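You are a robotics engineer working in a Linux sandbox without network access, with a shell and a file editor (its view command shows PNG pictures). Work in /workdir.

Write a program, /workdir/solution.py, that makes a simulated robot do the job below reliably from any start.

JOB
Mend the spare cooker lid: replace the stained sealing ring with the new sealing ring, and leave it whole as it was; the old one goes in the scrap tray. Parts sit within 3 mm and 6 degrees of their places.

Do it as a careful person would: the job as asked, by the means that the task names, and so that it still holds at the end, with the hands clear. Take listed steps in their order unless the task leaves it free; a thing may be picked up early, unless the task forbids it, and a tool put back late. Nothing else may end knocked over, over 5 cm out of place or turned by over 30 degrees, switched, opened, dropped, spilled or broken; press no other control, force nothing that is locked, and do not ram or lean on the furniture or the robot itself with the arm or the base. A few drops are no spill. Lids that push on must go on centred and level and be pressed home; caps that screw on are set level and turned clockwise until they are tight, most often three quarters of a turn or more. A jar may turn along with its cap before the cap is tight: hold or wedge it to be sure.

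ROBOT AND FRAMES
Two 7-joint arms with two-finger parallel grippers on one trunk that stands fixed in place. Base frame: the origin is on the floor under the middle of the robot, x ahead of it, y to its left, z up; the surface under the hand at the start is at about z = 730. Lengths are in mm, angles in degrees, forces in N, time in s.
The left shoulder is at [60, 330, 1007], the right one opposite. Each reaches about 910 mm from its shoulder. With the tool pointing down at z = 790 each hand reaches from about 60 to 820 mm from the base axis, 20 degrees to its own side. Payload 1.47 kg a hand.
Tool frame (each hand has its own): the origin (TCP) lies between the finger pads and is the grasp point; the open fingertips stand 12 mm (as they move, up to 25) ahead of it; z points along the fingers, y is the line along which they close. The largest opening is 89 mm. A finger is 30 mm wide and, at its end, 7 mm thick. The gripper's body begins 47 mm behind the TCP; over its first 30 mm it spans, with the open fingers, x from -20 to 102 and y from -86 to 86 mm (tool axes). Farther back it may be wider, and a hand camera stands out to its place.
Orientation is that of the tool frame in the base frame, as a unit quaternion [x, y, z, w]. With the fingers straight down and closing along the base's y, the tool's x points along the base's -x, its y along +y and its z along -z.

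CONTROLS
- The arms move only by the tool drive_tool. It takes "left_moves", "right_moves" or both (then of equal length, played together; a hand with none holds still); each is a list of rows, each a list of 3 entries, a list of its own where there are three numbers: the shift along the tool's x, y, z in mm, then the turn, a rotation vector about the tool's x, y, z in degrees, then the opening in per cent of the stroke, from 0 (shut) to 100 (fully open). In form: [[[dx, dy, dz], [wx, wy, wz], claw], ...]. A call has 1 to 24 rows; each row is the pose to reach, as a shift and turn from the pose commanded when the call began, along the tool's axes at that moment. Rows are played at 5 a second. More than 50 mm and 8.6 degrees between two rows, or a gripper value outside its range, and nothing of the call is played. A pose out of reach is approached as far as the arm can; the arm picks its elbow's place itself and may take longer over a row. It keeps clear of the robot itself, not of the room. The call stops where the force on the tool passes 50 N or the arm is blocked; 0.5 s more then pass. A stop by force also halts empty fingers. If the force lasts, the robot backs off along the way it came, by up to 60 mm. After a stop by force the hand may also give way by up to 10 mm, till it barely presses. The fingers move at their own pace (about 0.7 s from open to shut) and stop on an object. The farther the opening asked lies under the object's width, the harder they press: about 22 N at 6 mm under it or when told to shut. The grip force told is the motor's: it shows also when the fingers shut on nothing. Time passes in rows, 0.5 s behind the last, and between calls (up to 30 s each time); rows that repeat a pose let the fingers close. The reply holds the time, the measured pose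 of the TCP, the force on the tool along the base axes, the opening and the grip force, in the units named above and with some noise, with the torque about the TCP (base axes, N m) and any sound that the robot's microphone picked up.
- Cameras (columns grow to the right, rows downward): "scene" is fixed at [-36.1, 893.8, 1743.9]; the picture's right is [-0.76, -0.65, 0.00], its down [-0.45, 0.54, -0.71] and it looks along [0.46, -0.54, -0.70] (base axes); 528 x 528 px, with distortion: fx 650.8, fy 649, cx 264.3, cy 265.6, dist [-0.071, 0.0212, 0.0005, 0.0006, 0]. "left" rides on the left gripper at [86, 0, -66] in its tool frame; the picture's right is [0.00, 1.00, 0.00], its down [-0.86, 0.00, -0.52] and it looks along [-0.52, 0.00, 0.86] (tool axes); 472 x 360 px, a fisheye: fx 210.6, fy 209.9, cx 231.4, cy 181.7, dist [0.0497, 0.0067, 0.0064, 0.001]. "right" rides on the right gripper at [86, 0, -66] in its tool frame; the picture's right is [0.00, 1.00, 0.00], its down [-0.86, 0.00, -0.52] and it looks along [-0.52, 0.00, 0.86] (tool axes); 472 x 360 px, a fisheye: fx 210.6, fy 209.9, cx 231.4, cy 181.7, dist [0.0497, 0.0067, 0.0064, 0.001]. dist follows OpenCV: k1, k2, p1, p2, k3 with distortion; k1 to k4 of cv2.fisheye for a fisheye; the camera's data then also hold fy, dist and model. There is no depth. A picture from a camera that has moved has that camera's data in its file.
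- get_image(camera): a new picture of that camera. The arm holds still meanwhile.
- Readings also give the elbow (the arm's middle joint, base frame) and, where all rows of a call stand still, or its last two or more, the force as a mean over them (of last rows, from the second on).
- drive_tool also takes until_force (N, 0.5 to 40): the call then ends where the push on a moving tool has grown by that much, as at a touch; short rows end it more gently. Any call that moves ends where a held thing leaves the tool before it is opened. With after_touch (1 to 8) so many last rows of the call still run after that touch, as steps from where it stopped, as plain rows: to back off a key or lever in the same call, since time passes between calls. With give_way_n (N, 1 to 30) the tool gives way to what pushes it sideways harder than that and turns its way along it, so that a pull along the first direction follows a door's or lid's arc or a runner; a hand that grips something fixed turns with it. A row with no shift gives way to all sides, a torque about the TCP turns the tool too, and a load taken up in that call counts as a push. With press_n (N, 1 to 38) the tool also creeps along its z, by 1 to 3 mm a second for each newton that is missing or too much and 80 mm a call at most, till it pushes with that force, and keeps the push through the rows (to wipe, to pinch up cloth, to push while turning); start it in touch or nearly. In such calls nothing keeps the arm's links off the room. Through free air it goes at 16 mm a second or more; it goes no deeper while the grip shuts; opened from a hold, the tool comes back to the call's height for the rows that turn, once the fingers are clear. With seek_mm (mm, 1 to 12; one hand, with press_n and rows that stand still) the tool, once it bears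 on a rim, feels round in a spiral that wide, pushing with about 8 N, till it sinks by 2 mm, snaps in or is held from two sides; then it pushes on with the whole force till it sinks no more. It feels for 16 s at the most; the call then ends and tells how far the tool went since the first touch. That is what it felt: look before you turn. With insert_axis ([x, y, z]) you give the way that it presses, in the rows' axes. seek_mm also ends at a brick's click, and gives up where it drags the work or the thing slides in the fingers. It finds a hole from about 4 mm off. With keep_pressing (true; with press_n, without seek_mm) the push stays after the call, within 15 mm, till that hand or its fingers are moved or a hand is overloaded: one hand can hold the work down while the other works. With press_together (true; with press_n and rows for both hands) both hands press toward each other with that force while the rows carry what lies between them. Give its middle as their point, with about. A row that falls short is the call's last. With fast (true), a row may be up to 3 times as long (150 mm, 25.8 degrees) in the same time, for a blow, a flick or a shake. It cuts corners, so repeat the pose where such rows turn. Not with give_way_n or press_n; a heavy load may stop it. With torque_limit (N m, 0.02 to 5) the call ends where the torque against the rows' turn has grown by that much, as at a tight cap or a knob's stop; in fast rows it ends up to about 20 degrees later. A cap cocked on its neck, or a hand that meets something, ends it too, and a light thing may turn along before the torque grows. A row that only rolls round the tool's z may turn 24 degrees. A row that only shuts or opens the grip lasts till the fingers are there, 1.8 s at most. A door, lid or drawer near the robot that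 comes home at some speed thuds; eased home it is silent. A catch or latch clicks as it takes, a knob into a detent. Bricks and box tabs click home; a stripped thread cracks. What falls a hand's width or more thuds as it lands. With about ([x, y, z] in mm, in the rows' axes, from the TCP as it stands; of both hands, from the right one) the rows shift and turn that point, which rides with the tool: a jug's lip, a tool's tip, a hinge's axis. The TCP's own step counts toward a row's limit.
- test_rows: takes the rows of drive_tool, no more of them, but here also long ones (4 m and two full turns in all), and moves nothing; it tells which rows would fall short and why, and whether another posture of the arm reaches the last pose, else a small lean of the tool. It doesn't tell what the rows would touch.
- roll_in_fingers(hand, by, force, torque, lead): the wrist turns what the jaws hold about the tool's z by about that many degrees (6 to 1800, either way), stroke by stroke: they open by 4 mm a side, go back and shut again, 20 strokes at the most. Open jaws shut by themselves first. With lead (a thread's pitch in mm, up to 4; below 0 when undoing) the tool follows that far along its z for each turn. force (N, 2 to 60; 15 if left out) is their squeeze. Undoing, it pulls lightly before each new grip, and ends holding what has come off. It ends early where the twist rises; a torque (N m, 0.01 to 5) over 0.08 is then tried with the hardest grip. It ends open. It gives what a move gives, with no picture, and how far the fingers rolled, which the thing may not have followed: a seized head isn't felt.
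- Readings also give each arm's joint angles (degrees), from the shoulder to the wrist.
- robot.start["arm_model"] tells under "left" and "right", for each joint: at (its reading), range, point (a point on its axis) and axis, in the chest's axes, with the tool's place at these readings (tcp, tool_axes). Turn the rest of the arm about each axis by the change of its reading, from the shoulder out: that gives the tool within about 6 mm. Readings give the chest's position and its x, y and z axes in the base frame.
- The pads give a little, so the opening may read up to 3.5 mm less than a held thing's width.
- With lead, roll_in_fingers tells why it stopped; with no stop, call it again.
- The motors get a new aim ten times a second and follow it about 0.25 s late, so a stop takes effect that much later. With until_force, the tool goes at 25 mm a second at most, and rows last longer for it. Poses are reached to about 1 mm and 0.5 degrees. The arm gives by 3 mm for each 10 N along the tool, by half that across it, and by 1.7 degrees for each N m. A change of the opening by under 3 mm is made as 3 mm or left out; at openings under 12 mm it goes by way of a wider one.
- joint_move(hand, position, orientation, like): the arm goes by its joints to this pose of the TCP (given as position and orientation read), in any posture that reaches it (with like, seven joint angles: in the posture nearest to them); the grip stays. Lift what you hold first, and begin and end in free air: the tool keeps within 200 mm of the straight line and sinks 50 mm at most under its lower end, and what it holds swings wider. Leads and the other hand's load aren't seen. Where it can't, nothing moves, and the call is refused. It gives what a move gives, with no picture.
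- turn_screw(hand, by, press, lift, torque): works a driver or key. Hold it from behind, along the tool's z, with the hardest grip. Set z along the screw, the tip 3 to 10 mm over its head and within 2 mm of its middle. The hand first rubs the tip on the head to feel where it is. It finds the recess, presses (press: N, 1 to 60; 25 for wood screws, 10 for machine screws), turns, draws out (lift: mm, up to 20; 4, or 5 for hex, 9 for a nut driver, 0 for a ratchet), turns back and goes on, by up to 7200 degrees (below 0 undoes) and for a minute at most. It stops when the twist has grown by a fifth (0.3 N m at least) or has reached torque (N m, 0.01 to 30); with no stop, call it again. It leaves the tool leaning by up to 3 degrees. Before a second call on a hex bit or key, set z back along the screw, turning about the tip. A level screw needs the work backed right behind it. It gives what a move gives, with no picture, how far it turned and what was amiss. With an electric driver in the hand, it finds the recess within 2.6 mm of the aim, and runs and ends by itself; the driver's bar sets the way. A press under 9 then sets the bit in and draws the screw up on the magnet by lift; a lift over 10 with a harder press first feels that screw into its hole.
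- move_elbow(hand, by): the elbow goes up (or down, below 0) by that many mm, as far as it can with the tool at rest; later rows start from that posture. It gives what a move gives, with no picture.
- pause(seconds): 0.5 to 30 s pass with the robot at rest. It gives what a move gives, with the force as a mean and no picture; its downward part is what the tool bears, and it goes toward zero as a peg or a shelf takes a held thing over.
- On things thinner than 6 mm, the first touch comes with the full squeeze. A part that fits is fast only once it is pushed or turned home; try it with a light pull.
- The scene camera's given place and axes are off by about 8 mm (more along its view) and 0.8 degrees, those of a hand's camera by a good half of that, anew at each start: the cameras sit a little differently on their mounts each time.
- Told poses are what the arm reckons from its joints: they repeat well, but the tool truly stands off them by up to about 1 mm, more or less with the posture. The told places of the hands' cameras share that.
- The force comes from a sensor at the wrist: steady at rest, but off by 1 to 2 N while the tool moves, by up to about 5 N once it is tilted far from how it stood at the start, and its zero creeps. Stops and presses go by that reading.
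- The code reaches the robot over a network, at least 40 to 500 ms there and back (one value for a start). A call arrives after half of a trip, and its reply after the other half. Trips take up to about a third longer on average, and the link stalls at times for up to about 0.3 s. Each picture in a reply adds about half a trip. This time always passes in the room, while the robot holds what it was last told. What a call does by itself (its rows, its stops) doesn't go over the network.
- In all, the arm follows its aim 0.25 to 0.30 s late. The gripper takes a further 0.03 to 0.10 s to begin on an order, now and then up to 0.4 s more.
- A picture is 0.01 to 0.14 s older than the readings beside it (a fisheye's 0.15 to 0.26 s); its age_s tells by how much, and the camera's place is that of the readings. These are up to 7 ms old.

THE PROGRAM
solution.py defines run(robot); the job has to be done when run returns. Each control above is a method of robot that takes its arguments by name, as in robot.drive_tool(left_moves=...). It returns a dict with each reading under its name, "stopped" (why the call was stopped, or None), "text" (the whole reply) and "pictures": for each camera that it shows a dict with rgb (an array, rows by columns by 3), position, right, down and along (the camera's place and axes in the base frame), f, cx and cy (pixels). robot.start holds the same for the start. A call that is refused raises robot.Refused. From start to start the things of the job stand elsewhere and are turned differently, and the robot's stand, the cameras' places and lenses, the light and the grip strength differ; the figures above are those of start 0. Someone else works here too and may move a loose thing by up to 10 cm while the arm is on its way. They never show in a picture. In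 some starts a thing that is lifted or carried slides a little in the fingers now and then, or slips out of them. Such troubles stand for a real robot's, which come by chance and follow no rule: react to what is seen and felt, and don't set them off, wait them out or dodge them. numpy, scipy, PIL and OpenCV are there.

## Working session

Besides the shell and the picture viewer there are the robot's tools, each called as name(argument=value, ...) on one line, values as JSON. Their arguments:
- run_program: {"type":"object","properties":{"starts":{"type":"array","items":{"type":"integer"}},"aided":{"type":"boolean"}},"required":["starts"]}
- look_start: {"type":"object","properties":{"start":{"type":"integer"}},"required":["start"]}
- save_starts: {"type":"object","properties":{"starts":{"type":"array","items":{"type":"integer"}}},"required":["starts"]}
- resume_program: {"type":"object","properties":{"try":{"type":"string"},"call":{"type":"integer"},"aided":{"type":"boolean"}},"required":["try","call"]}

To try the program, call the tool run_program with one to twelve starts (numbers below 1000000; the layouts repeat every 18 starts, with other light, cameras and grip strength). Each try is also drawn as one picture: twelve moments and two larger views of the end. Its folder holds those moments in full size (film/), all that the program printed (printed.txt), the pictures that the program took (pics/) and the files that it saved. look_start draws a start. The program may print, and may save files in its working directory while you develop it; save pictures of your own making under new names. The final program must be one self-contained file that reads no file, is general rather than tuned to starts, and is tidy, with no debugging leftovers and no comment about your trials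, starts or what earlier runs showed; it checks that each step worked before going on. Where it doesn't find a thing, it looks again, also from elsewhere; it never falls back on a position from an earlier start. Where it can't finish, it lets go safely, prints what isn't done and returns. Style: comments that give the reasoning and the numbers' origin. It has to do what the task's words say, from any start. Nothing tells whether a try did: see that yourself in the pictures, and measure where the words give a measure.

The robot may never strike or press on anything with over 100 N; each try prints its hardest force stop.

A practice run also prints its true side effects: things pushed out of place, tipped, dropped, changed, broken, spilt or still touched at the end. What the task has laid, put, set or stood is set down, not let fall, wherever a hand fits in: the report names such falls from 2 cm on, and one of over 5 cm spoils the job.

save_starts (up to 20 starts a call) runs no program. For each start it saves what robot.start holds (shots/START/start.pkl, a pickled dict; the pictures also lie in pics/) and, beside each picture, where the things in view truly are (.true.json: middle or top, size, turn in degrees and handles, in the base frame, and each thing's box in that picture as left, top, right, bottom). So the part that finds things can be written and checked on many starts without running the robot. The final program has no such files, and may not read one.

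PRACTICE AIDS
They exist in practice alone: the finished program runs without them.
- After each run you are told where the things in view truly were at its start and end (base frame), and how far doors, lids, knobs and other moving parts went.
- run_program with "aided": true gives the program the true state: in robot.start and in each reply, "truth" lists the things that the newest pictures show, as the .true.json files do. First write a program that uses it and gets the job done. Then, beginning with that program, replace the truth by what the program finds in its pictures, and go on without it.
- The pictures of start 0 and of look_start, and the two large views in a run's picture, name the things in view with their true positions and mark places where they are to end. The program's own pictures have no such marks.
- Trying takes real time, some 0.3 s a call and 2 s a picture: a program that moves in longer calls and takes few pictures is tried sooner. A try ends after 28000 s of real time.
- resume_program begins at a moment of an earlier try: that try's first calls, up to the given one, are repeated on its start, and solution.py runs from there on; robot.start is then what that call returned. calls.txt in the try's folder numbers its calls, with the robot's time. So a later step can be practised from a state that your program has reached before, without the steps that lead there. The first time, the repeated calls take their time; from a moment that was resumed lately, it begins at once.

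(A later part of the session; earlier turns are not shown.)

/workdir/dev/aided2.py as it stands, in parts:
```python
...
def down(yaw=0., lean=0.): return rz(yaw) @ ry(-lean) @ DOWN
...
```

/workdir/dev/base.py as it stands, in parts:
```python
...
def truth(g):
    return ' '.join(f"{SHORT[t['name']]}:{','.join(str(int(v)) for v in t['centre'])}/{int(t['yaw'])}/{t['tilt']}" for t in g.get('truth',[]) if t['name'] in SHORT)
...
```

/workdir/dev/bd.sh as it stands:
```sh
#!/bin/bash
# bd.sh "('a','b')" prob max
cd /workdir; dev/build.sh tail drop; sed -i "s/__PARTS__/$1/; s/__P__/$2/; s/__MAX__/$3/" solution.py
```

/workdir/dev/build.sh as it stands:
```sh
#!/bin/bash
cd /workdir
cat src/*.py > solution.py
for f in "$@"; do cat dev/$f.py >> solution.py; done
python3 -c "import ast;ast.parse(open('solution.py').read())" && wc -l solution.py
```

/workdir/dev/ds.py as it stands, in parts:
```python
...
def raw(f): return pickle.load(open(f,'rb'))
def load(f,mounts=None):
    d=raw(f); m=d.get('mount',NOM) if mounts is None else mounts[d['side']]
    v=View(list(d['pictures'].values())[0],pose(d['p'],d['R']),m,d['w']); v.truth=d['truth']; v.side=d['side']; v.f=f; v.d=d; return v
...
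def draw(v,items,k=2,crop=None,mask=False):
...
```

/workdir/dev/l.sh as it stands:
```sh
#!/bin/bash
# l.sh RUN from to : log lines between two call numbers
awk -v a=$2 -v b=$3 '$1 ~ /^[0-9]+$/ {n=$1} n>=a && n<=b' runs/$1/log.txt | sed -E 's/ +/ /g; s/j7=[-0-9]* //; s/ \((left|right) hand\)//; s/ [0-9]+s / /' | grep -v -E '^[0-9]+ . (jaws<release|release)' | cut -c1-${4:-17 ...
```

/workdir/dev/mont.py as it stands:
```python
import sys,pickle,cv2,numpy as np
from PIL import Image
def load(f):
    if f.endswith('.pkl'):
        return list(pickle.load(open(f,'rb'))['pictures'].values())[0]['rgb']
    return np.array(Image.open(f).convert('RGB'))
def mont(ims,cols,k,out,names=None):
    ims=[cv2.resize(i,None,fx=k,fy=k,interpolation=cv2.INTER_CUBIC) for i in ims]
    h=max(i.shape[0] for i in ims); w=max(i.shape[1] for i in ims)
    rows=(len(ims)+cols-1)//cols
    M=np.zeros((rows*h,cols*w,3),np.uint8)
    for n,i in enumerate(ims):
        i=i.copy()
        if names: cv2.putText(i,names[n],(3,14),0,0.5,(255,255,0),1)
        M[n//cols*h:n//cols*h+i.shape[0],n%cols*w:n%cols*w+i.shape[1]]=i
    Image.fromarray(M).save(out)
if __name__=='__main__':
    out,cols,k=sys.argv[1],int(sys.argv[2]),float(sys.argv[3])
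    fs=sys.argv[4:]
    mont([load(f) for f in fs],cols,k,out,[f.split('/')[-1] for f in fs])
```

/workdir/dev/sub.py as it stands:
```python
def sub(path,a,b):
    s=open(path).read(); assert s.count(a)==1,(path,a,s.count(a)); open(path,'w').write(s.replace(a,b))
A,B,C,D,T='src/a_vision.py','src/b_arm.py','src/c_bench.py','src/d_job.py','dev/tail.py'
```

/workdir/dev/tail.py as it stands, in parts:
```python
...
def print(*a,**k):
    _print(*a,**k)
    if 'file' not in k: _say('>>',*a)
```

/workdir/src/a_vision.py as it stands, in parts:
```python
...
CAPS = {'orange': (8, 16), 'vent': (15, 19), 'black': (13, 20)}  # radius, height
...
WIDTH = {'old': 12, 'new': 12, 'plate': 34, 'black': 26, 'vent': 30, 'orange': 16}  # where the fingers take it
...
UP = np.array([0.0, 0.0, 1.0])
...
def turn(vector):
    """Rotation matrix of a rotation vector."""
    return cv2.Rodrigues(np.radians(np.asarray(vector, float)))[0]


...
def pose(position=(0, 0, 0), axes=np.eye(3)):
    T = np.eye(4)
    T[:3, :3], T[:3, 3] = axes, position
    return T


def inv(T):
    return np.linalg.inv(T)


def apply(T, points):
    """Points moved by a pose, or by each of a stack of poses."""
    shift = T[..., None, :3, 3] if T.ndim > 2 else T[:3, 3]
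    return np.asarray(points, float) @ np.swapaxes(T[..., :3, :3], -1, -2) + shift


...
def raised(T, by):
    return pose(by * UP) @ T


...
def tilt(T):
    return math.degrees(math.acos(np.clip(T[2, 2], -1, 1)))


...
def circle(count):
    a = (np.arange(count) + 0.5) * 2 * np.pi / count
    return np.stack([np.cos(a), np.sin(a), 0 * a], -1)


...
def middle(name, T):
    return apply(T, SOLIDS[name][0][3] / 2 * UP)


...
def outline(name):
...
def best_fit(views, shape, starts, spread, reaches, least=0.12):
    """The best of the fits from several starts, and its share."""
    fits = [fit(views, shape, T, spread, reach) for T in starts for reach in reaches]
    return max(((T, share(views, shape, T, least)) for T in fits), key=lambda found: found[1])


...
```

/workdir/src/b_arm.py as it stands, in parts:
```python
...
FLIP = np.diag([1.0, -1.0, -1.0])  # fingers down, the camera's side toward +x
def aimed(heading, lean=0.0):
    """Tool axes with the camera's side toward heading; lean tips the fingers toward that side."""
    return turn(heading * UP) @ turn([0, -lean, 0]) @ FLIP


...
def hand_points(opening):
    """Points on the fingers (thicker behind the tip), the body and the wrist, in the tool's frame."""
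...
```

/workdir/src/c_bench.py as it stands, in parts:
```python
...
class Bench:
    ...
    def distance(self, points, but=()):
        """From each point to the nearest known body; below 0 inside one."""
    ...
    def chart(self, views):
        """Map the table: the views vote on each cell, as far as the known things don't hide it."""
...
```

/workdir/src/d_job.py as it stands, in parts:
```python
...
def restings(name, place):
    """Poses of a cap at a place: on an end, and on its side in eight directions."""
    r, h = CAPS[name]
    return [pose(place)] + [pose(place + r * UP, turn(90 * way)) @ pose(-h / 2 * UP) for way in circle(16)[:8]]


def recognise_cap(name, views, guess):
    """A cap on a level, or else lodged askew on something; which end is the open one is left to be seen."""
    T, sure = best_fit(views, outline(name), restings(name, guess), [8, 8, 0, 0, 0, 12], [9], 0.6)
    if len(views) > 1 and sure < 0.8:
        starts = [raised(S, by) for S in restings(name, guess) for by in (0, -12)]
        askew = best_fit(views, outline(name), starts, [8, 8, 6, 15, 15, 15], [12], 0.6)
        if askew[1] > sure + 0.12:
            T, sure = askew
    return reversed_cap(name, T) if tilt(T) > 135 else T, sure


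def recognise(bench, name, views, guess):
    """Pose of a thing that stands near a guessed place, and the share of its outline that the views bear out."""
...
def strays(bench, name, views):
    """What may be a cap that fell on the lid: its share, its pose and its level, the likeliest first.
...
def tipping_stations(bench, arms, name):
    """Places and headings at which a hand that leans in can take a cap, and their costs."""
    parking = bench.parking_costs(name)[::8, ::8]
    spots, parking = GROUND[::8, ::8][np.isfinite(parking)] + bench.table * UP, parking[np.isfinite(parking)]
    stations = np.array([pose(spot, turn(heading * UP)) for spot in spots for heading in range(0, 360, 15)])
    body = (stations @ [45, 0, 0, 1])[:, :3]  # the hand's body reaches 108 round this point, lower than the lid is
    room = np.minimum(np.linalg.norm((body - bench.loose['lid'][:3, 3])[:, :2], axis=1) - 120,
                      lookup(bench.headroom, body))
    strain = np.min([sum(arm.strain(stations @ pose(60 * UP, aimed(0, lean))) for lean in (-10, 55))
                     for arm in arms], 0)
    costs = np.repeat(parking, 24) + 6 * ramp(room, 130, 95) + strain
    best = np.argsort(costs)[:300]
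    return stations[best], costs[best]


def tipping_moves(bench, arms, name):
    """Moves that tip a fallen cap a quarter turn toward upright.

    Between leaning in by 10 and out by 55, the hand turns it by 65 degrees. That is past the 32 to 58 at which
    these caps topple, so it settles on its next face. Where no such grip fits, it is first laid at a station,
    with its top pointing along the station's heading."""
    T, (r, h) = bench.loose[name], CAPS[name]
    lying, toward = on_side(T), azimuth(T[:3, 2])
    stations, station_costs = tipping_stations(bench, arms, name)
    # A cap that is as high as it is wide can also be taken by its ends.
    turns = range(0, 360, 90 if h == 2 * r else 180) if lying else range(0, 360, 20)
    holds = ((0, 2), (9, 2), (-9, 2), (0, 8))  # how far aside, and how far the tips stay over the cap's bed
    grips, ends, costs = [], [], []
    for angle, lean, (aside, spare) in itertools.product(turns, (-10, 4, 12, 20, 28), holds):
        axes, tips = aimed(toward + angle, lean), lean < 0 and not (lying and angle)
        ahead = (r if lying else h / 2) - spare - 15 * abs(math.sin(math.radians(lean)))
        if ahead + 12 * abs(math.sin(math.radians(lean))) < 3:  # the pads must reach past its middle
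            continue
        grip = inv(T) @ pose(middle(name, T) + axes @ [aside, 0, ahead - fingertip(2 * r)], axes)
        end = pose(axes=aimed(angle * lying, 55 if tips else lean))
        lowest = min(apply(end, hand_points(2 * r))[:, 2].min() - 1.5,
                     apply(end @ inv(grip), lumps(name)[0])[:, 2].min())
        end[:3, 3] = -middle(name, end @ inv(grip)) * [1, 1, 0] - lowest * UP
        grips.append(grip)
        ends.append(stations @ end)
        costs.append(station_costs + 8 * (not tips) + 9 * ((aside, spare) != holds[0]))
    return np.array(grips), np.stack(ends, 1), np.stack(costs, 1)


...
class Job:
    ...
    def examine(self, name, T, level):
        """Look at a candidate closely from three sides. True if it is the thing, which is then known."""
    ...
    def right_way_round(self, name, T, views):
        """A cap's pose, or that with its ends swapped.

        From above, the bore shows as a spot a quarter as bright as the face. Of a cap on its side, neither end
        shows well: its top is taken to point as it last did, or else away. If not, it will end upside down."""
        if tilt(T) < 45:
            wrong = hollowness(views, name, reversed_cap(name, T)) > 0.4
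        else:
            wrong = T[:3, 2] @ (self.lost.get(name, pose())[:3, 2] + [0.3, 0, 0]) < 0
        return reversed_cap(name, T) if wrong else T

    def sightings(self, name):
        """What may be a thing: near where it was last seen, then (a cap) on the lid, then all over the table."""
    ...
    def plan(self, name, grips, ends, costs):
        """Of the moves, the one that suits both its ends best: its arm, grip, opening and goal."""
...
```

```bash
cd /workdir && for s in 0 13 2; do echo == $s; grep -E 'recognise [a-z]* 3|hollow|plan|!|>>' runs/024_start$s/log.txt | tail -9 | cut -c1-120; done; grep -o 'vent:[-0-9,/]*' runs/024_start13/log.txt | tail -2; for r in runs/024_*; do grep -o 'ey=[-0-9]*' $r/log.txt | cut -d= -f2 | sort -n | sed -n '1p;$p' | tr '\n' ' '; grep -c -E 'reach|blocked' $r/log.txt; done; grep -n -E 'recognise black|DROPPED black' runs/024_start2/log.txt | tail -22 | cut -c1-100
```

```text
== 0
   plan orange left twist=-1>20 lean=0 open=30 to=640,0,807
>> DROPPED orange it is not in the hand
   recognise orange 3 q=0.83 err=0.0,0.1,0.2 dyaw=28.0 tilt=0.0/0
   hollow 0.00
   plan orange left twist=24>26 lean=12 open=30 to=430,155,730
   plan orange left twist=-5>-0 lean=0 open=30 to=640,0,807
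>> DROPPED orange it is not in the hand
   recognise orange 3 q=0.83 err=0.6,-0.1,-0.6 dyaw=76.0 tilt=87.7/89
>> gave up orange no hand fits around the float valve cap
== 13
   hollow 0.02
   recognise orange 3 q=0.90 err=0.2,0.5,-0.2 dyaw=59.0 tilt=0.0/0
   hollow 0.01
   plan vent right twist=5>-10 lean=0 open=44 to=445,125,730
   plan vent right twist=-10>6 lean=0 open=44 to=599,46,807
>> DROPPED vent it is not in the hand
   recognise vent 3 q=0.00 err=-181.3,357.0,-18.0 dyaw=-47.5 tilt=98.1/26
   recognise vent 3 q=0.57 err=-181.9,365.4,-9.8 dyaw=-50.7 tilt=93.9/26
>> gave up vent no hand fits around the vent shield
== 2
   recognise black 3 q=0.18 err=-41.6,200.4,-63.1 dyaw=-152.7 tilt=90.0/59
   recognise black 3 q=0.16 err=6.0,164.2,-63.1 dyaw=-113.9 tilt=90.0/59
   recognise black 3 q=0.24 err=42.6,-230.0,-63.1 dyaw=-67.1 tilt=90.0/59
   recognise black 3 q=0.00 err=56.7,-249.5,-63.1 dyaw=-81.7 tilt=90.0/59
   recognise black 3 q=0.24 err=-102.0,-264.8,-63.1 dyaw=-15.6 tilt=90.0/59
   recognise black 3 q=0.01 err=-42.5,109.3,-63.1 dyaw=-61.4 tilt=90.0/59
   recognise black 3 q=0.01 err=-47.4,106.6,-63.1 dyaw=6.1 tilt=90.0/59
   recognise black 3 q=0.22 err=-97.7,-261.5,-63.1 dyaw=-40.6 tilt=90.0/59
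>> gave up black the retaining cap is nowhere to be seen
vent:794,-33,745/-137/25
vent:794,-33,745/-137/26
-379 408 0
-455 358 0
-410 423 0
-357 418 0
583:   recognise black 3 q=0.00 err=-32.4,26.5,-63.1 dyaw=-106.8 tilt=90.0/59
592:   recognise black 3 q=0.27 err=-318.5,-96.6,-76.1 dyaw=159.8 tilt=99.9/59
597:   recognise black 1 q=0.35 err=-42.1,199.4,-63.1 dyaw=-154.2 tilt=90.0/59
598:   recognise black 1 q=0.30 err=5.9,162.6,-63.1 dyaw=-81.3 tilt=90.0/59
605:   recognise black 3 q=0.18 err=-41.6,200.4,-63.1 dyaw=-152.7 tilt=90.0/59
612:   recognise black 3 q=0.16 err=6.0,164.2,-63.1 dyaw=-113.9 tilt=90.0/59
617:   recognise black 1 q=0.32 err=57.6,-242.5,-63.1 dyaw=-88.3 tilt=90.0/59
618:   recognise black 1 q=0.32 err=124.2,-471.8,-63.1 dyaw=3.9 tilt=90.0/59
619:   recognise black 1 q=0.33 err=40.1,-229.0,-63.1 dyaw=-32.5 tilt=90.0/59
626:   recognise black 3 q=0.24 err=42.6,-230.0,-63.1 dyaw=-67.1 tilt=90.0/59
633:   recognise black 3 q=0.00 err=56.7,-249.5,-63.1 dyaw=-81.7 tilt=90.0/59
638:   recognise black 1 q=0.56 err=-102.0,-258.8,-63.1 dyaw=-86.5 tilt=90.0/59
647:   recognise black 3 q=0.24 err=-102.0,-264.8,-63.1 dyaw=-15.6 tilt=90.0/59
650:   recognise black 1 q=0.79 err=-39.5,108.3,-63.1 dyaw=-137.6 tilt=90.0/59
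651:   recognise black 1 q=0.34 err=-97.1,-254.2,-63.1 dyaw=-86.2 tilt=90.0/59
652:   recognise black 1 q=0.42 err=95.7,-257.1,-63.1 dyaw=-106.0 tilt=90.0/59
653:   recognise black 1 q=0.79 err=-38.7,107.2,-63.1 dyaw=-131.1 tilt=90.0/59
654:   recognise black 1 q=0.34 err=69.0,-87.6,29.9 dyaw=-148.6 tilt=90.0/59
663:   recognise black 3 q=0.01 err=-42.5,109.3,-63.1 dyaw=-61.4 tilt=90.0/59
670:   recognise black 3 q=0.01 err=-47.4,106.6,-63.1 dyaw=6.1 tilt=90.0/59
677:   recognise black 1 q=0.40 err=-96.4,-261.7,-63.1 dyaw=-42.7 tilt=90.0/59
684:   recognise black 3 q=0.22 err=-97.7,-261.5,-63.1 dyaw=-40.6 tilt=90.0/59
```

```bash
cd /workdir && cat > dev/t25.py <<'E'
exec(open('dev/ds.py').read())
ims=[]
for run,k,sel in (('024_start0','orange',slice(-3,None)),('024_start13','vent',slice(-3,None))):
    for f in sorted(glob.glob(f'runs/{run}/*.pkl'))[sel]:
        v=load(f); ims.append(draw(v,[],k=3,crop=(v.truth[k][0],70)))
fs=[f for f in sorted(glob.glob('runs/024_start2/*examine.pkl')) if tuple(raw(f)['truth']['black'][0])==(587,29,806)]
print(fs)
for f in fs[:3]:
    v=load(f); ims.append(draw(v,[],k=3,crop=(v.truth['black'][0],70)))
cv2.imwrite('/tmp/a.png',cv2.cvtColor(np.vstack([np.hstack(ims[i:i+3]) for i in (0,3,6)]),cv2.COLOR_RGB2BGR))
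E
python3 dev/t25.py
```

```text
['runs/024_start2/399_peek_examine.pkl', 'runs/024_start2/401_peek_examine.pkl', 'runs/024_start2/403_peek_examine.pkl', 'runs/024_start2/406_peek_examine.pkl', 'runs/024_start2/408_peek_examine.pkl', 'runs/024_start2/410_peek_examine.pkl', 'runs/024_start2/420_peek_examine.pkl', 'runs/024_start2/422_peek_examine.pkl', 'runs/024_start2/424_peek_examine.pkl', 'runs/024_start2/428_peek_examine.pkl', 'runs/024_start2/430_peek_examine.pkl', 'runs/024_start2/432_peek_examine.pkl', 'runs/024_start2/436_peek_examine.pkl', 'runs/024_start2/438_peek_examine.pkl', 'runs/024_start2/440_peek_examine.pkl', 'runs/024_start2/446_peek_examine.pkl', 'runs/024_start2/448_peek_examine.pkl', 'runs/024_start2/450_peek_examine.pkl', 'runs/024_start2/454_peek_examine.pkl', 'runs/024_start2/456_peek_examine.pkl', 'runs/024_start2/458_peek_examine.pkl', 'runs/024_start2/464_peek_examine.pkl', 'runs/024_start2/466_peek_examine.pkl', 'runs/024_start2/468_peek_examine.pkl', 'runs/024_start2/470_peek_examine.pkl', 'runs/024_start2/472_peek_examine.pkl', 'runs/024_start2/474_peek_examine.pkl', 'runs/024_start2/480_peek_examine.pkl', 'runs/024_start2/482_peek_examine.pkl', 'runs/024_start2/484_peek_examine.pkl', 'runs/024_start2/486_peek_examine.pkl', 'runs/024_start2/488_peek_examine.pkl', 'runs/024_start2/490_peek_examine.pkl', 'runs/024_start2/498_peek_examine.pkl', 'runs/024_start2/500_peek_examine.pkl', 'runs/024_start2/502_peek_examine.pkl', 'runs/024_start2/508_peek_examine.pkl', 'runs/024_start2/510_peek_examine.pkl', 'runs/024_start2/512_peek_examine.pkl', 'runs/024_start2/514_peek_examine.pkl', 'runs/024_start2/516_peek_examine.pkl', 'runs/024_start2/518_peek_examine.pkl', 'runs/024_start2/526_peek_examine.pkl', 'runs/024_start2/528_peek_examine.pkl', 'runs/024_start2/530_peek_examine.pkl']
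```

View /tmp/a.png

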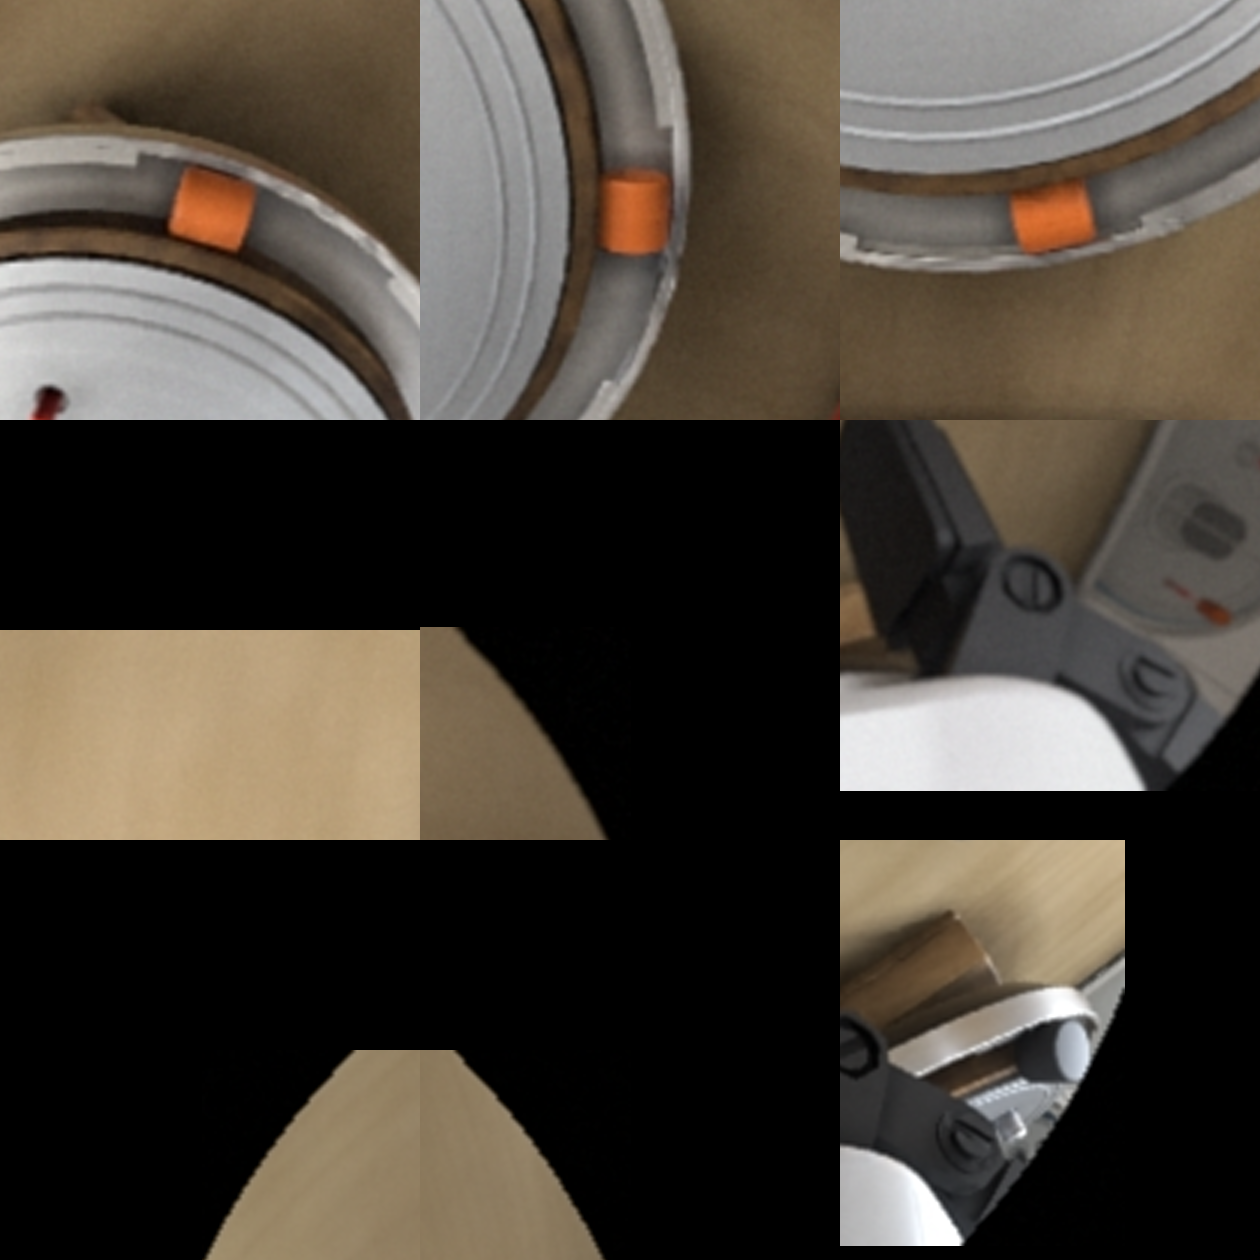

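```bash
cd /workdir && ls runs | cut -c1-3 | uniq -c | tr '\n' ' '; echo; for r in runs/00* runs/01* runs/020*; do [ -f $r/log.txt ] && grep -H -B3 -E '>>.*(not in the hand|left the tool)' $r/log.txt | sed -E 's/ +/ /g' | grep -E '[0-9]+s [lr] ' | tail -2 | cut -c6-260; done
```

```text
      1 002       1 003       1 004       1 005       1 006       1 007       6 008       1 009      12 010       1 011       1 012       1 013       1 014       1 015       1 016       3 017       4 018       8 019       6 020       6 021       6 022       4 023       4 024 
018_start19/log.txt-119 233s l travel<fit_on p=642.6,301.0,841.6 f=-0.2,-0.7,-0.5 w=0.0 t=0 j7=33 ey=321 row 4 (left hand): the held thing left the tool new:687,221,738/-69/0
019_start7/log.txt-41 94s r travel<set_down p=503.7,135.3,777.1 f=-0.3,0.4,0.6 w=0.4 t=4 j7=63 ey=-159 orange:496,137,814/-78/7
019_start7/log.txt-42 95s r travel<set_down p=503.9,135.0,776.6 f=-0.5,0.1,-0.2 w=0.4 t=4 j7=63 ey=-159 orange:496,137,813/-78/7
020_start6/log.txt-117 220s l jaws<take p=586.7,356.7,765.1 f=-0.5,-0.1,0.5 w=12.9 t=0 j7=-10 ey=352 new:569,265,738/-51/0
020_start6/log.txt-118 222s l take<fit_on p=586.9,357.2,776.8 f=-0.1,-0.3,0.1 w=0.0 t=0 j7=-10 ey=351 row 4 (left hand): the held thing left the tool new:569,266,738/-51/0
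```

```bash
cd /workdir && for r in runs/024_*; do grep -E 'ey=-4[0-9][0-9]' $r/log.txt | sed -E 's/ +/ /g' | cut -c1-110 | head -4; done; n=$(grep -n 'ey=-455' runs/024_start13/log.txt | head -1 | cut -d: -f1); sed -n $((n-8)),$((n+1))p runs/024_start13/log.txt | sed -E 's/ +/ /g' | cut -c1-120
cat > dev/t26.py <<'E'
exec(open('dev/ds.py').read())
fs=[f for f in sorted(glob.glob('runs/024_start2/*sightings.pkl')) if tuple(raw(f)['truth']['black'][0])==(587,29,806)][1:4]
vs=[load(f) for f in fs]; v=vs[0]; k='black'; c=np.array(v.truth[k][0],float); print(fs)
b=Bench(); b.table=v.d['table']; b.seated=v.d['seated']; b.loose={a:T for a,T in v.d['things'].items() if a not in b.seated}
res=strays(b,k,vs); print([(round(r[0],2),(middle(k,r[1])-c).round().tolist(),round(tilt(r[1]))) for r in res[:4]])
T,q=recognise(b,k,vs,np.array([*c[:2],b.table+65])); print(q,middle(k,T)-c,tilt(T),b.distance(middle(k,T)))
E
python3 dev/t26.py
```

```text
57 125s r hop<travel p=349.6,-328.6,1218.1 f=-0.1,0.2,0.1 w=88.7 t=0 j7=8 ey=-455 sp=125 
114 276s r hop<travel p=350.0,-329.8,1217.4 f=-0.1,0.1,0.0 w=88.9 t=0 j7=-0 ey=-410 sp=80 
51 111s r take p=450.3,130.6,771.8 f=0.0,0.1,0.1 w=14.4 t=0 j7=19 ey=-185 sp=42 orange:450,130,750/-90/1
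52 pic take 
 hold orange True q=1.00 -0.2,0.0,30.1 err=0.0,0.6,-0.3 dyaw=0.2 tilt=0.0/1
53 116s r hop<travel p=528.9,50.6,894.6 f=-0.1,0.4,0.4 w=14.4 t=45 j7=-42 ey=-378 sp=132 orange:534,65,879/-50/45
54 117s r jaws p=529.1,50.6,894.8 f=-0.1,0.4,0.4 w=26.5 t=45 j7=-42 ey=-378 sp=132 orange:509,49,796/-99/180
55 119s r jaws p=529.2,50.6,894.8 f=-0.1,0.4,0.5 w=0.0 t=45 j7=-42 ey=-378 sp=132 
56 120s r jaws<check_held p=529.2,50.6,894.8 f=0.0,0.5,0.4 w=24.8 t=45 j7=-42 ey=-378 sp=132 
>> DROPPED orange it is not in the hand
57 125s r hop<travel p=349.6,-328.6,1218.1 f=-0.1,0.2,0.1 w=88.7 t=0 j7=8 ey=-455 sp=125 
58 129s r unwind<retire p=350.1,-329.4,1217.4 f=0.2,0.6,0.2 w=88.7 t=0 j7=-15 ey=-331 sp=1 J=[0.4, -27.9, -0.2, 101.0, -
['runs/024_start2/412_peek_sightings.pkl', 'runs/024_start2/414_peek_sightings.pkl', 'runs/024_start2/416_peek_sightings.pkl']
[(0.46, [3.0, -1.0, 2.0], 90), (0.44, [2.0, -1.0, 1.0], 90), (0.44, [3.0, -0.0, 2.0], 90), (0.43, [2.0, -2.0, 2.0], 90)]
0.6341570099236684 [ 2.99 -1.5   1.44] 118.38181988654662 7.386259158340648
```

```bash
cd /workdir && dev/l.sh 024_start2 409 425 130; cat > dev/t26.py <<'E'
exec(open('dev/ds.py').read())
vs=[load(f'runs/024_start2/{n}_peek_examine.pkl') for n in (420,422,424)]; v=vs[0]; k='black'; c=np.array(v.truth[k][0],float)
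cv2.imwrite('/tmp/a.png',cv2.cvtColor(np.hstack([draw(v,[],k=1) for v in vs]),cv2.COLOR_RGB2BGR))
E
python3 dev/t26.py
```

```text
409 r hop<travel p=484.7,-287.2,807.3 f=-0.2,0.5,0.4 w=88.9 t=0 ey=-325 sp=4 
410 pic peek<examine<search 
 recognise black 3 q=0.20 err=-99.2,-262.5,-63.1 dyaw=-27.7 tilt=90.0/59
411 r hop<travel p=626.2,-32.3,903.4 f=0.0,0.5,0.3 w=88.9 t=0 ey=-226 sp=3 
412 pic peek<sightings<search 
413 r hop<travel p=616.8,-75.4,903.4 f=0.1,0.4,0.6 w=88.9 t=0 ey=-266 sp=18 
414 pic peek<sightings<search 
415 r hop<travel p=656.6,-96.0,902.8 f=0.1,0.6,0.4 w=88.9 t=0 ey=-286 sp=39 
416 pic peek<sightings<search 
417 r hop<travel p=348.9,-329.6,1216.8 f=-0.1,0.7,0.4 w=88.9 t=0 ey=-300 sp=31 
418 r unwind<retire p=349.5,-330.2,1217.2 f=0.1,0.7,0.5 w=88.9 t=0 ey=-330 sp=1 J=[0.0, -28.2, 0.2, 101.3, -0.2, 106.8, -15.0]
419 l hop<travel p=602.5,73.7,872.2 f=-0.5,0.5,-0.2 w=88.9 t=0 ey=265 sp=19 
420 pic peek<examine<search 
421 l hop<travel p=549.2,51.4,872.4 f=-0.3,0.2,0.3 w=88.9 t=0 ey=249 sp=0 
422 pic peek<examine<search 
423 l hop<travel p=556.7,-4.8,872.1 f=-0.3,0.2,0.0 w=88.9 t=0 ey=207 sp=19 
424 pic peek<examine<search 
 recognise black 3 q=0.46 err=2.5,-3.5,1.9 dyaw=-31.1 tilt=90.0/59
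425 l hop<travel p=623.8,108.4,963.6 f=-0.3,0.0,-0.1 w=88.9 t=0 ey=261 sp=3 
```

```bash
cd /workdir && python3 - <<'E'
exec(open('dev/sub.py').read())
sub(D,'''        starts = [raised(S, by) for S in restings(name, guess) for by in (0, -12)]
        askew = best_fit(views, outline(name), starts, [8, 8, 6, 15, 15, 15], [12], 0.6)
        if askew[1] > sure + 0.12:''','''        starts = [pose(middle(name, T) - sunk * UP, turn(angle * way)) @ pose(-CAPS[name][1] / 2 * UP)
                  for sunk in (0, 8) for angle in (30, 60, 90) for way in circle(10)]
        askew = best_fit(views, outline(name), starts, [8, 8, 6, 15, 15, 15], [9], 0.6)
        if askew[1] > sure + 0.12:''')
sub(D,"holds = ((0, 2), (9, 2), (-9, 2), (0, 8))  # how far aside, and how far the tips stay over the cap's bed","# How far aside the fingers take it, and how far they stay over its bed: in the lid's gutter only a corner fits.\n    holds = ((0, 2), (9, 2), (-9, 2), (14, 5), (-14, 5), (0, 8))")
sub(D,"shows well: its top is taken to point as it last did, or else away. If not, it will end upside down.","shows from here: its top is taken to point as it last did, or else away, till the gripping hand sees it.")
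E
cat > dev/t24.py <<'E'
exec(open('dev/ds.py').read())
class R: pass
r=R(); r.start=pickle.load(open(sorted(glob.glob('shots/*/start.pkl'))[0],'rb'))
for run,k,ns in (('023_start2','orange',None),('024_start0','orange',None),('024_start2','black',(420,422,424))):
    J=Job(r); b=J.bench
    fs=sorted(glob.glob(f'runs/{run}/*.pkl'))[-3:] if ns is None else [f'runs/{run}/{n}_peek_examine.pkl' for n in ns]
    vs=[load(f) for f in fs]; v=vs[0]; c=np.array(v.truth[k][0],float)
    b.table=v.d['table']; b.seated=v.d['seated']; b.loose={a:T for a,T in v.d['things'].items() if a not in b.seated}
    b.room,b.headroom,_=pickle.load(open(f'runs/{run}/chart.bin','rb'))
    T,q=recognise(b,k,vs,np.array([*c[:2]+2,b.table+65])); print(run,q,tilt(T),middle(k,T)-c); b.loose[k]=T
    t=time.process_time(); opts=tipping_moves(b,J.arms,k)
    try: a,g,o,goal=J.plan(k,*opts); S=T@g; print(a.side,o,tilt(S@pose(axes=FLIP)),apply(inv(S),middle(k,T)),time.process_time()-t)
    except GiveUp as e: print(e, max(b.distance(apply(s,hand_points(WIDTH[k]+7)),but=[k]).min() for s in T@opts[0]))
E
python3 dev/t24.py
```

```text
023_start2 0.9252026310643634 75.29854746393848 [ 0.63 -0.46 -2.45]
no hand fits around the float valve cap 2.1435565436834167
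024_start0 0.8187875413197355 87.44604287742168 [ 0.55 -0.13 -0.72]
no hand fits around the float valve cap -0.22866955989513826
024_start2 0.7161354218327846 56.10071183746847 [-0.24 -0.32 -2.08]
right 40 10.000000000000012 [-14.    -0.    20.01] 0.21485521500000004
```

```bash
cd /workdir && python3 - <<'E'
exec(open('dev/sub.py').read())
s=open(D).read()
a=s.index("    # How far aside the fingers take it"); b=s.index("        axes, tips = aimed(toward")
s=s[:a]+'''    grips, ends, costs = [], [], []
    # In the lid's gutter, only a corner of each finger fits: they then take it aside, and spare more over its bed.
    for angle, lean, aside, spare in itertools.product(turns, (-10, 4, 12, 20, 28), (0, 9, -9, 14, -14), (2, 4, 6, 8)):
'''+s[b:]
open(D,'w').write(s)
sub(D,"9 * ((aside, spare) != holds[0])","9 * (aside != 0) + spare")
sub(D,"best = np.argsort(costs)[:300]","best = np.argsort(costs)[:150]")
E
python3 dev/t24.py; dev/bd.sh "('plate','old','new')" 0.5 3; cat dev/drop.py
```

```text
023_start2 0.9252026310643634 75.29854746393848 [ 0.63 -0.46 -2.45]
right 30 28.000000000000007 [-14.     0.    26.64] 0.41002613499999985
024_start0 0.8187875413197355 87.44604287742168 [ 0.55 -0.13 -0.72]
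left 30 19.999999999999975 [-14.     0.    24.73] 0.3046275490000001
024_start2 0.7161354218327846 56.10071183746847 [-0.24 -0.32 -2.08]
right 40 10.000000000000012 [-0.    0.   23.01] 0.2900176020000007
1605 solution.py

# ---- deliberate drops, to try the recovery
import random as _rnd, zlib as _z
_R=[None]; _DONE=set(); _op=Arm.play
_PARTS=__PARTS__; _P=__P__; _MAX=__MAX__
def _stack():
    f=_sys._getframe(1); n=[]
    while f: n.append(f.f_code.co_name); f=f.f_back
    return n
def _play(s,poses,**o):
    J=_J[0]; st=_stack()
    if _R[0] is None: _R[0]=_rnd.Random(_z.crc32(s.robot.start['pictures']['left']['rgb'].tobytes()))
    if J.held in _PARTS and 'travel' in st and len(poses)>8 and len(_DONE)<_MAX:
        key=(J.held,'put_on' in st)
        if key not in _DONE and key not in _SKIP:
            if _R[0].random()<_P:
                _DONE.add(key); k=int(_R[0].uniform(.05,.85)*len(poses))+1
                _op(s,poses[:k]); s.opening=WIDTH[J.held]+10
                _op(s,[s.aim]); s.opening=0; _op(s,[s.aim]*3)
                _say('>> DROPPED',key,_f(s.tool[:3,3],0)); _print('DROPPED',key)
                return 'the held thing left the tool'
            _SKIP.add(key)
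    return _op(s,poses,**o)
_SKIP=set(); Arm.play=_play
```

run_program(starts=[3,5,8,9,14,16], aided=true)

```text
start 3: the program ran to its end; ended at 461 s after 253 calls; force stops 0; side effects: none; picture: runs/025_start3/film.png
truly, at the start (base frame, mm): new sealing ring middle [582.0, 326.0, 738.0], turned 45.0 degrees; liner plate middle [600.0, 40.0, 814.0], turned -90.0 degrees; liner retaining cap middle [600.0, 40.0, 833.0], turned -90.0 degrees; vent shield middle [600.0, 96.0, 817.0], turned -90.0 degrees; float valve cap middle [640.0, 0.0, 815.0], turned -90.0 degrees; stained sealing ring middle [600.0, 40.0, 796.0], turned -90.0 degrees; scrap top [660.0, -247.0, 734.0], turned -88.0 degrees; spare cooker lid middle [600.0, 40.0, 787.0], turned -90.0 degrees
truly, at the end (base frame, mm): new sealing ring middle [597.0, 41.0, 796.0], turned 45.0 degrees; liner plate middle [599.0, 41.0, 814.0], turned -90.0 degrees; liner retaining cap middle [599.0, 41.0, 833.0], turned -90.0 degrees; vent shield middle [599.0, 97.0, 817.0], turned -95.0 degrees; float valve cap middle [639.0, 1.0, 815.0], turned -93.0 degrees; stained sealing ring middle [662.0, -245.0, 742.0], turned -79.0 degrees; scrap top [660.0, -247.0, 734.0], turned -88.0 degrees
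DROPPED ('plate', True)
liner plate: it is not in the hand; trying again
The lid has its new ring and is whole again; the stained ring is in the scrap tray.

start 5: the program ran to its end; ended at 633 s after 295 calls; force stops 0; side effects: none; picture: runs/025_start5/film.png
truly, at the start (base frame, mm): new sealing ring middle [567.0, 293.0, 738.0], turned 20.0 degrees; liner plate middle [550.0, -10.0, 814.0], turned -90.0 degrees; liner retaining cap middle [550.0, -10.0, 833.0], turned -90.0 degrees; vent shield middle [550.0, 46.0, 817.0], turned -90.0 degrees; float valve cap middle [590.0, -50.0, 815.0], turned -90.0 degrees; stained sealing ring middle [550.0, -10.0, 796.0], turned -90.0 degrees; scrap top [633.0, -318.0, 734.0], turned -92.0 degrees; spare cooker lid middle [550.0, -10.0, 787.0], turned -90.0 degrees; scrap tray middle [633.0, -318.0, 740.0], turned -92.0 degrees
truly, at the end (base frame, mm): new sealing ring middle [548.0, -10.0, 796.0], turned 21.0 degrees; liner plate middle [549.0, -10.0, 814.0], turned -90.0 degrees; liner retaining cap middle [549.0, -9.0, 833.0], turned -89.0 degrees; vent shield middle [549.0, 47.0, 817.0], turned -91.0 degrees; float valve cap middle [589.0, -49.0, 815.0], turned -88.0 degrees; stained sealing ring middle [636.0, -321.0, 742.0], turned 42.0 degrees; scrap top [633.0, -318.0, 734.0], turned -92.0 degrees
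DROPPED ('plate', False)
liner plate: it is not in the hand; trying again
DROPPED ('old', False)
stained ring: it is not in the hand; trying again
stained ring: it did not come to stand on the level; trying again
The lid has its new ring and is whole again; the stained ring is in the scrap tray.

start 8: the program ran to its end; ended at 458 s after 246 calls; force stops 0; side effects: none; picture: runs/025_start8/film.png
truly, at the start (base frame, mm): new sealing ring middle [555.0, 283.0, 738.0], turned -5.0 degrees; liner plate middle [600.0, -60.0, 814.0], turned -90.0 degrees; liner retaining cap middle [600.0, -60.0, 833.0], turned -90.0 degrees; vent shield middle [600.0, -4.0, 817.0], turned -90.0 degrees; float valve cap middle [640.0, -100.0, 815.0], turned -90.0 degrees; stained sealing ring middle [600.0, -60.0, 796.0], turned -90.0 degrees; scrap top [582.0, -371.0, 734.0], turned -67.0 degrees; spare cooker lid middle [600.0, -60.0, 787.0], turned -90.0 degrees
truly, at the end (base frame, mm): new sealing ring middle [598.0, -60.0, 796.0], turned -8.0 degrees; liner plate middle [598.0, -60.0, 814.0], turned -90.0 degrees; liner retaining cap middle [599.0, -60.0, 833.0], turned -89.0 degrees; vent shield middle [599.0, -4.0, 817.0], turned -90.0 degrees; float valve cap middle [639.0, -100.0, 815.0], turned -88.0 degrees; stained sealing ring middle [581.0, -370.0, 742.0], turned -67.0 degrees; scrap top [582.0, -371.0, 734.0], turned -67.0 degrees
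DROPPED ('new', True)
new ring: it is not in the hand; trying again
retaining cap: the retaining cap is not where it was; trying again
The lid has its new ring and is whole again; the stained ring is in the scrap tray.

start 9: the program ran to its end; ended at 508 s after 232 calls; force stops 0; side effects: none; picture: runs/025_start9/film.png
truly, at the start (base frame, mm): new sealing ring middle [452.0, 265.0, 738.0], turned -103.0 degrees; liner plate middle [550.0, -10.0, 814.0], turned -90.0 degrees; liner retaining cap middle [550.0, -10.0, 833.0], turned -90.0 degrees; vent shield middle [550.0, 46.0, 817.0], turned -90.0 degrees; float valve cap middle [590.0, -50.0, 815.0], turned -90.0 degrees; stained sealing ring middle [550.0, -10.0, 796.0], turned -90.0 degrees; scrap top [488.0, -319.0, 734.0], turned -84.0 degrees; spare cooker lid middle [550.0, -10.0, 787.0], turned -90.0 degrees; scrap tray middle [488.0, -319.0, 740.0], turned -84.0 degrees
truly, at the end (base frame, mm): new sealing ring middle [548.0, -12.0, 796.0], turned -102.0 degrees; liner plate middle [549.0, -12.0, 814.0], turned -89.0 degrees; liner retaining cap middle [549.0, -11.0, 833.0], turned -90.0 degrees; vent shield middle [548.0, 45.0, 817.0], turned -92.0 degrees; float valve cap middle [589.0, -51.0, 815.0], turned -87.0 degrees; stained sealing ring middle [488.0, -318.0, 742.0], turned -86.0 degrees; scrap top [488.0, -319.0, 734.0], turned -84.0 degrees
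DROPPED ('plate', False)
liner plate: it is not in the hand; trying again
DROPPED ('old', False)
stained ring: it is not in the hand; trying again
The lid has its new ring and is whole again; the stained ring is in the scrap tray.

start 14: the program ran to its end; ended at 648 s after 332 calls; force stops 0; side effects: none; picture: runs/025_start14/film.png
truly, at the start (base frame, mm): new sealing ring middle [437.0, 282.0, 738.0], turned 59.0 degrees; liner plate middle [550.0, -10.0, 814.0], turned -90.0 degrees; liner retaining cap middle [550.0, -10.0, 833.0], turned -90.0 degrees; vent shield middle [550.0, 46.0, 817.0], turned -90.0 degrees; float valve cap middle [590.0, -50.0, 815.0], turned -90.0 degrees; stained sealing ring middle [550.0, -10.0, 796.0], turned -90.0 degrees; scrap top [449.0, -278.0, 734.0], turned -90.0 degrees; spare cooker lid middle [550.0, -10.0, 787.0], turned -90.0 degrees; scrap tray middle [449.0, -278.0, 740.0], turned -90.0 degrees
truly, at the end (base frame, mm): new sealing ring middle [551.0, -12.0, 796.0], turned 61.0 degrees; liner plate middle [552.0, -11.0, 814.0], turned -89.0 degrees; liner retaining cap middle [552.0, -11.0, 833.0], turned -90.0 degrees; vent shield middle [551.0, 45.0, 817.0], turned -150.0 degrees; float valve cap middle [592.0, -51.0, 815.0], turned -86.0 degrees; stained sealing ring middle [450.0, -277.0, 742.0], turned -90.0 degrees; scrap top [449.0, -278.0, 734.0], turned -90.0 degrees
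vent shield: the vent shield is not where it was; trying again
DROPPED ('old', False)
stained ring: it is not in the hand; trying again
DROPPED ('new', True)
new ring: it is not in the hand; trying again
DROPPED ('plate', True)
liner plate: it is not in the hand; trying again
vent shield: it has slid in the hand; trying again
The lid has its new ring and is whole again; the stained ring is in the scrap tray.

start 16: the program ran to its end; ended at 468 s after 254 calls; force stops 0; side effects: none; picture: runs/025_start16/film.png
truly, at the start (base frame, mm): new sealing ring middle [600.0, 266.0, 738.0], turned -54.0 degrees; liner plate middle [550.0, -60.0, 814.0], turned -90.0 degrees; liner retaining cap middle [550.0, -60.0, 833.0], turned -90.0 degrees; vent shield middle [550.0, -4.0, 817.0], turned -90.0 degrees; float valve cap middle [590.0, -100.0, 815.0], turned -90.0 degrees; stained sealing ring middle [550.0, -60.0, 796.0], turned -90.0 degrees; scrap top [550.0, -354.0, 734.0], turned -102.0 degrees; scrap tray middle [550.0, -354.0, 740.0], turned -102.0 degrees; spare cooker lid middle [550.0, -60.0, 787.0], turned -90.0 degrees; leaflet middle [838.0, -152.0, 863.0], turned -83.0 degrees
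truly, at the end (base frame, mm): new sealing ring middle [549.0, -60.0, 796.0], turned -55.0 degrees; liner plate middle [548.0, -60.0, 814.0], turned -90.0 degrees; liner retaining cap middle [549.0, -60.0, 833.0], turned -90.0 degrees; vent shield middle [549.0, -4.0, 817.0], turned -91.0 degrees; float valve cap middle [589.0, -100.0, 815.0], turned -88.0 degrees; stained sealing ring middle [550.0, -352.0, 742.0], turned -102.0 degrees; scrap top [550.0, -354.0, 734.0], turned -102.0 degrees
DROPPED ('plate', False)
liner plate: it is not in the hand; trying again
DROPPED ('plate', True)
liner plate: it is not in the hand; trying again
The lid has its new ring and is whole again; the stained ring is in the scrap tray.
```

```bash
cd /workdir && for s in 3 9 5; do n=$(grep -n 'seated new' runs/025_start$s/log.txt | head -1 | cut -d: -f1); sed -n $((n-16)),$((n))p runs/025_start$s/log.txt | sed -E 's/ +/ /g; s/j7=[-0-9]* ey=[-0-9]* sp=[0-9]* //; s/ \((left|right) hand\)//' | cut -c1-125; echo; done; for r in runs/025_*; do grep -E ' lid:' $r/log.txt | sed -E 's/^([0-9]+) ([0-9]+s [lr] )?([^ ]*).* (lid:[^ ]*).*/\1 \3 \4/' | tr '\n' ';'; echo; done
```

```text
123 pic take<fit_on<put_on 
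 hold new True q=0.81 1.2,-93.9,35.5 err=0.5,0.2,0.1 dyaw=-135.1 tilt=0.4/0
124 238s l hop<travel p=565.9,-47.1,869.6 f=-0.2,0.4,-0.5 w=12.8 t=1 new:599,40,841/44/1
125 238s l hop<travel p=565.8,-47.0,852.1 f=-0.3,0.2,-1.0 w=12.8 t=1 new:599,40,824/44/1
126 pic fit_on<put_on 
 hold new True q=0.74 1.2,-93.8,35.4 err=0.1,0.3,-0.2 dyaw=-134.4 tilt=0.4/1
 confirm lid q=0.86 err=-0.3,0.9,-0.3 dyaw=0.5 tilt=0.0/0
127 241s l fit_on<put_on p=566.5,-47.0,836.1 f=-0.4,0.0,-1.0 w=12.8 t=1 new:598,40,808/45/1
128 244s l feel<fit_on p=566.3,-47.5,823.4 f=-1.2,0.4,0.9 w=12.8 t=0 row 14: TOUCH new:598,40,796/45/0
129 245s l jaws<withdraw p=566.3,-47.6,823.4 f=-0.4,0.3,-0.1 w=20.8 t=0 
130 247s l withdraw<release p=567.0,-46.7,837.3 f=-0.3,0.1,-0.3 w=20.8 t=0 
131 248s l withdraw<release p=566.9,-46.9,858.0 f=-0.3,0.3,-0.3 w=20.8 t=0 
132 249s l hop<travel p=566.8,-46.9,862.9 f=-0.3,0.2,-0.1 w=20.8 t=0 
133 251s l hop<travel p=567.0,57.7,906.4 f=-0.4,0.1,-0.4 w=89.0 t=0 
134 pic peek<inspect_lid<is_seated 
 confirm lid q=0.88 err=0.5,0.2,0.6 dyaw=-0.3 tilt=0.0/0
 seated new True q=0.94 -1.3,-0.2,0.0

139 310s r take<fit_on p=468.4,173.0,777.7 f=0.1,0.3,-0.8 w=11.9 t=0 new:451,265,750/-103/0
140 pic take<fit_on<put_on new:451,265,749/-103/0 
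 hold new True q=0.81 0.2,-93.6,35.9 err=1.1,0.1,0.7 dyaw=13.0 tilt=0.3/0
141 317s r hop<travel p=566.2,-103.2,853.8 f=0.1,0.4,-0.3 w=11.9 t=0 new:550,-11,826/-103/0
142 318s r hop<travel p=566.3,-103.0,852.8 f=0.1,0.3,-0.5 w=11.9 t=0 new:550,-11,825/-103/0
143 pic fit_on<put_on 
 hold new True q=0.77 0.1,-93.6,35.8 err=0.5,0.1,-0.4 dyaw=12.7 tilt=0.2/0
 confirm lid q=0.94 err=-0.0,-0.1,0.5 dyaw=0.2 tilt=0.0/0
144 321s r fit_on<put_on p=565.6,-102.4,836.6 f=0.1,0.1,-0.4 w=11.9 t=0 new:548,-10,808/-103/0
145 324s r feel<fit_on p=566.3,-103.1,823.8 f=-0.6,-0.4,0.8 w=11.9 t=0 row 15: TOUCH new:549,-11,796/-103/0
146 326s r jaws<withdraw p=566.5,-102.9,823.8 f=0.2,0.2,0.1 w=21.8 t=1 
147 328s r withdraw<release p=566.1,-102.9,838.1 f=0.2,0.1,0.1 w=21.8 t=1 
148 329s r withdraw<release p=566.0,-103.3,857.5 f=0.0,0.2,0.0 w=21.8 t=1 
149 332s r hop<travel p=518.6,-31.1,906.8 f=0.4,0.1,-0.1 w=88.7 t=0 
150 pic peek<inspect_lid<is_seated 
 confirm lid q=0.91 err=0.5,-0.4,0.4 dyaw=-0.1 tilt=0.0/0
 seated new True q=0.97 -0.5,0.0,0.0

199 pic take<fit_on<put_on 
 hold new True q=0.77 0.4,-94.0,36.1 err=-0.2,1.0,-1.4 dyaw=-110.2 tilt=0.4/0
200 441s l hop<travel p=503.8,-92.6,885.4 f=0.1,-0.2,-0.4 w=12.7 t=0 new:550,-11,858/21/0
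201 443s l hop<travel p=503.8,-92.8,852.0 f=0.0,0.0,-1.0 w=12.7 t=0 new:550,-12,824/21/1
202 pic fit_on<put_on 
 hold new True q=0.69 0.4,-94.0,36.2 err=-0.4,1.0,-0.9 dyaw=-110.6 tilt=0.1/1
 confirm lid q=0.94 err=-0.1,0.1,-1.1 dyaw=0.8 tilt=0.0/0
203 446s l fit_on<put_on p=503.6,-91.7,836.2 f=-0.1,-0.2,-0.5 w=12.7 t=1 new:549,-10,808/21/1
204 449s l feel<fit_on p=503.5,-92.0,823.1 f=-0.6,-0.3,0.8 w=12.7 t=0 row 14: TOUCH new:549,-10,796/21/0
205 450s l jaws<withdraw p=503.6,-92.0,823.0 f=0.1,0.1,0.1 w=20.9 t=1 
206 452s l withdraw<release p=503.6,-92.1,836.6 f=0.2,-0.2,0.2 w=20.9 t=1 
207 453s l withdraw<release p=504.2,-92.0,857.2 f=0.3,0.1,0.5 w=20.9 t=1 
208 454s l hop<travel p=503.5,-91.6,862.0 f=-0.3,-0.1,0.3 w=20.9 t=1 
209 457s l hop<travel p=518.7,11.0,906.0 f=-0.1,0.0,0.2 w=88.8 t=0 
210 pic peek<inspect_lid<is_seated 
 confirm lid q=0.86 err=0.8,-0.2,-0.4 dyaw=0.6 tilt=0.0/0
 seated new True q=0.89 -0.4,-0.3,0.0

80 jaws<take lid:549,-10,787/-90/0;320 seek<fit_on lid:552,-11,787/-90/0;
54 jaws<take lid:550,-59,787/-90/0;72 unclick<take lid:549,-60,787/-90/0;
72 unclick<take lid:599,40,787/-90/0;202 feel<push lid:599,41,787/-90/0;
72 unclick<take lid:549,-10,787/-90/0;283 seek<fit_on lid:549,-9,787/-90/0;
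55 unclick<take lid:599,-60,787/-90/0;
72 unclick<take lid:550,-11,787/-90/0;200 feel<push lid:549,-11,787/-90/0;
```

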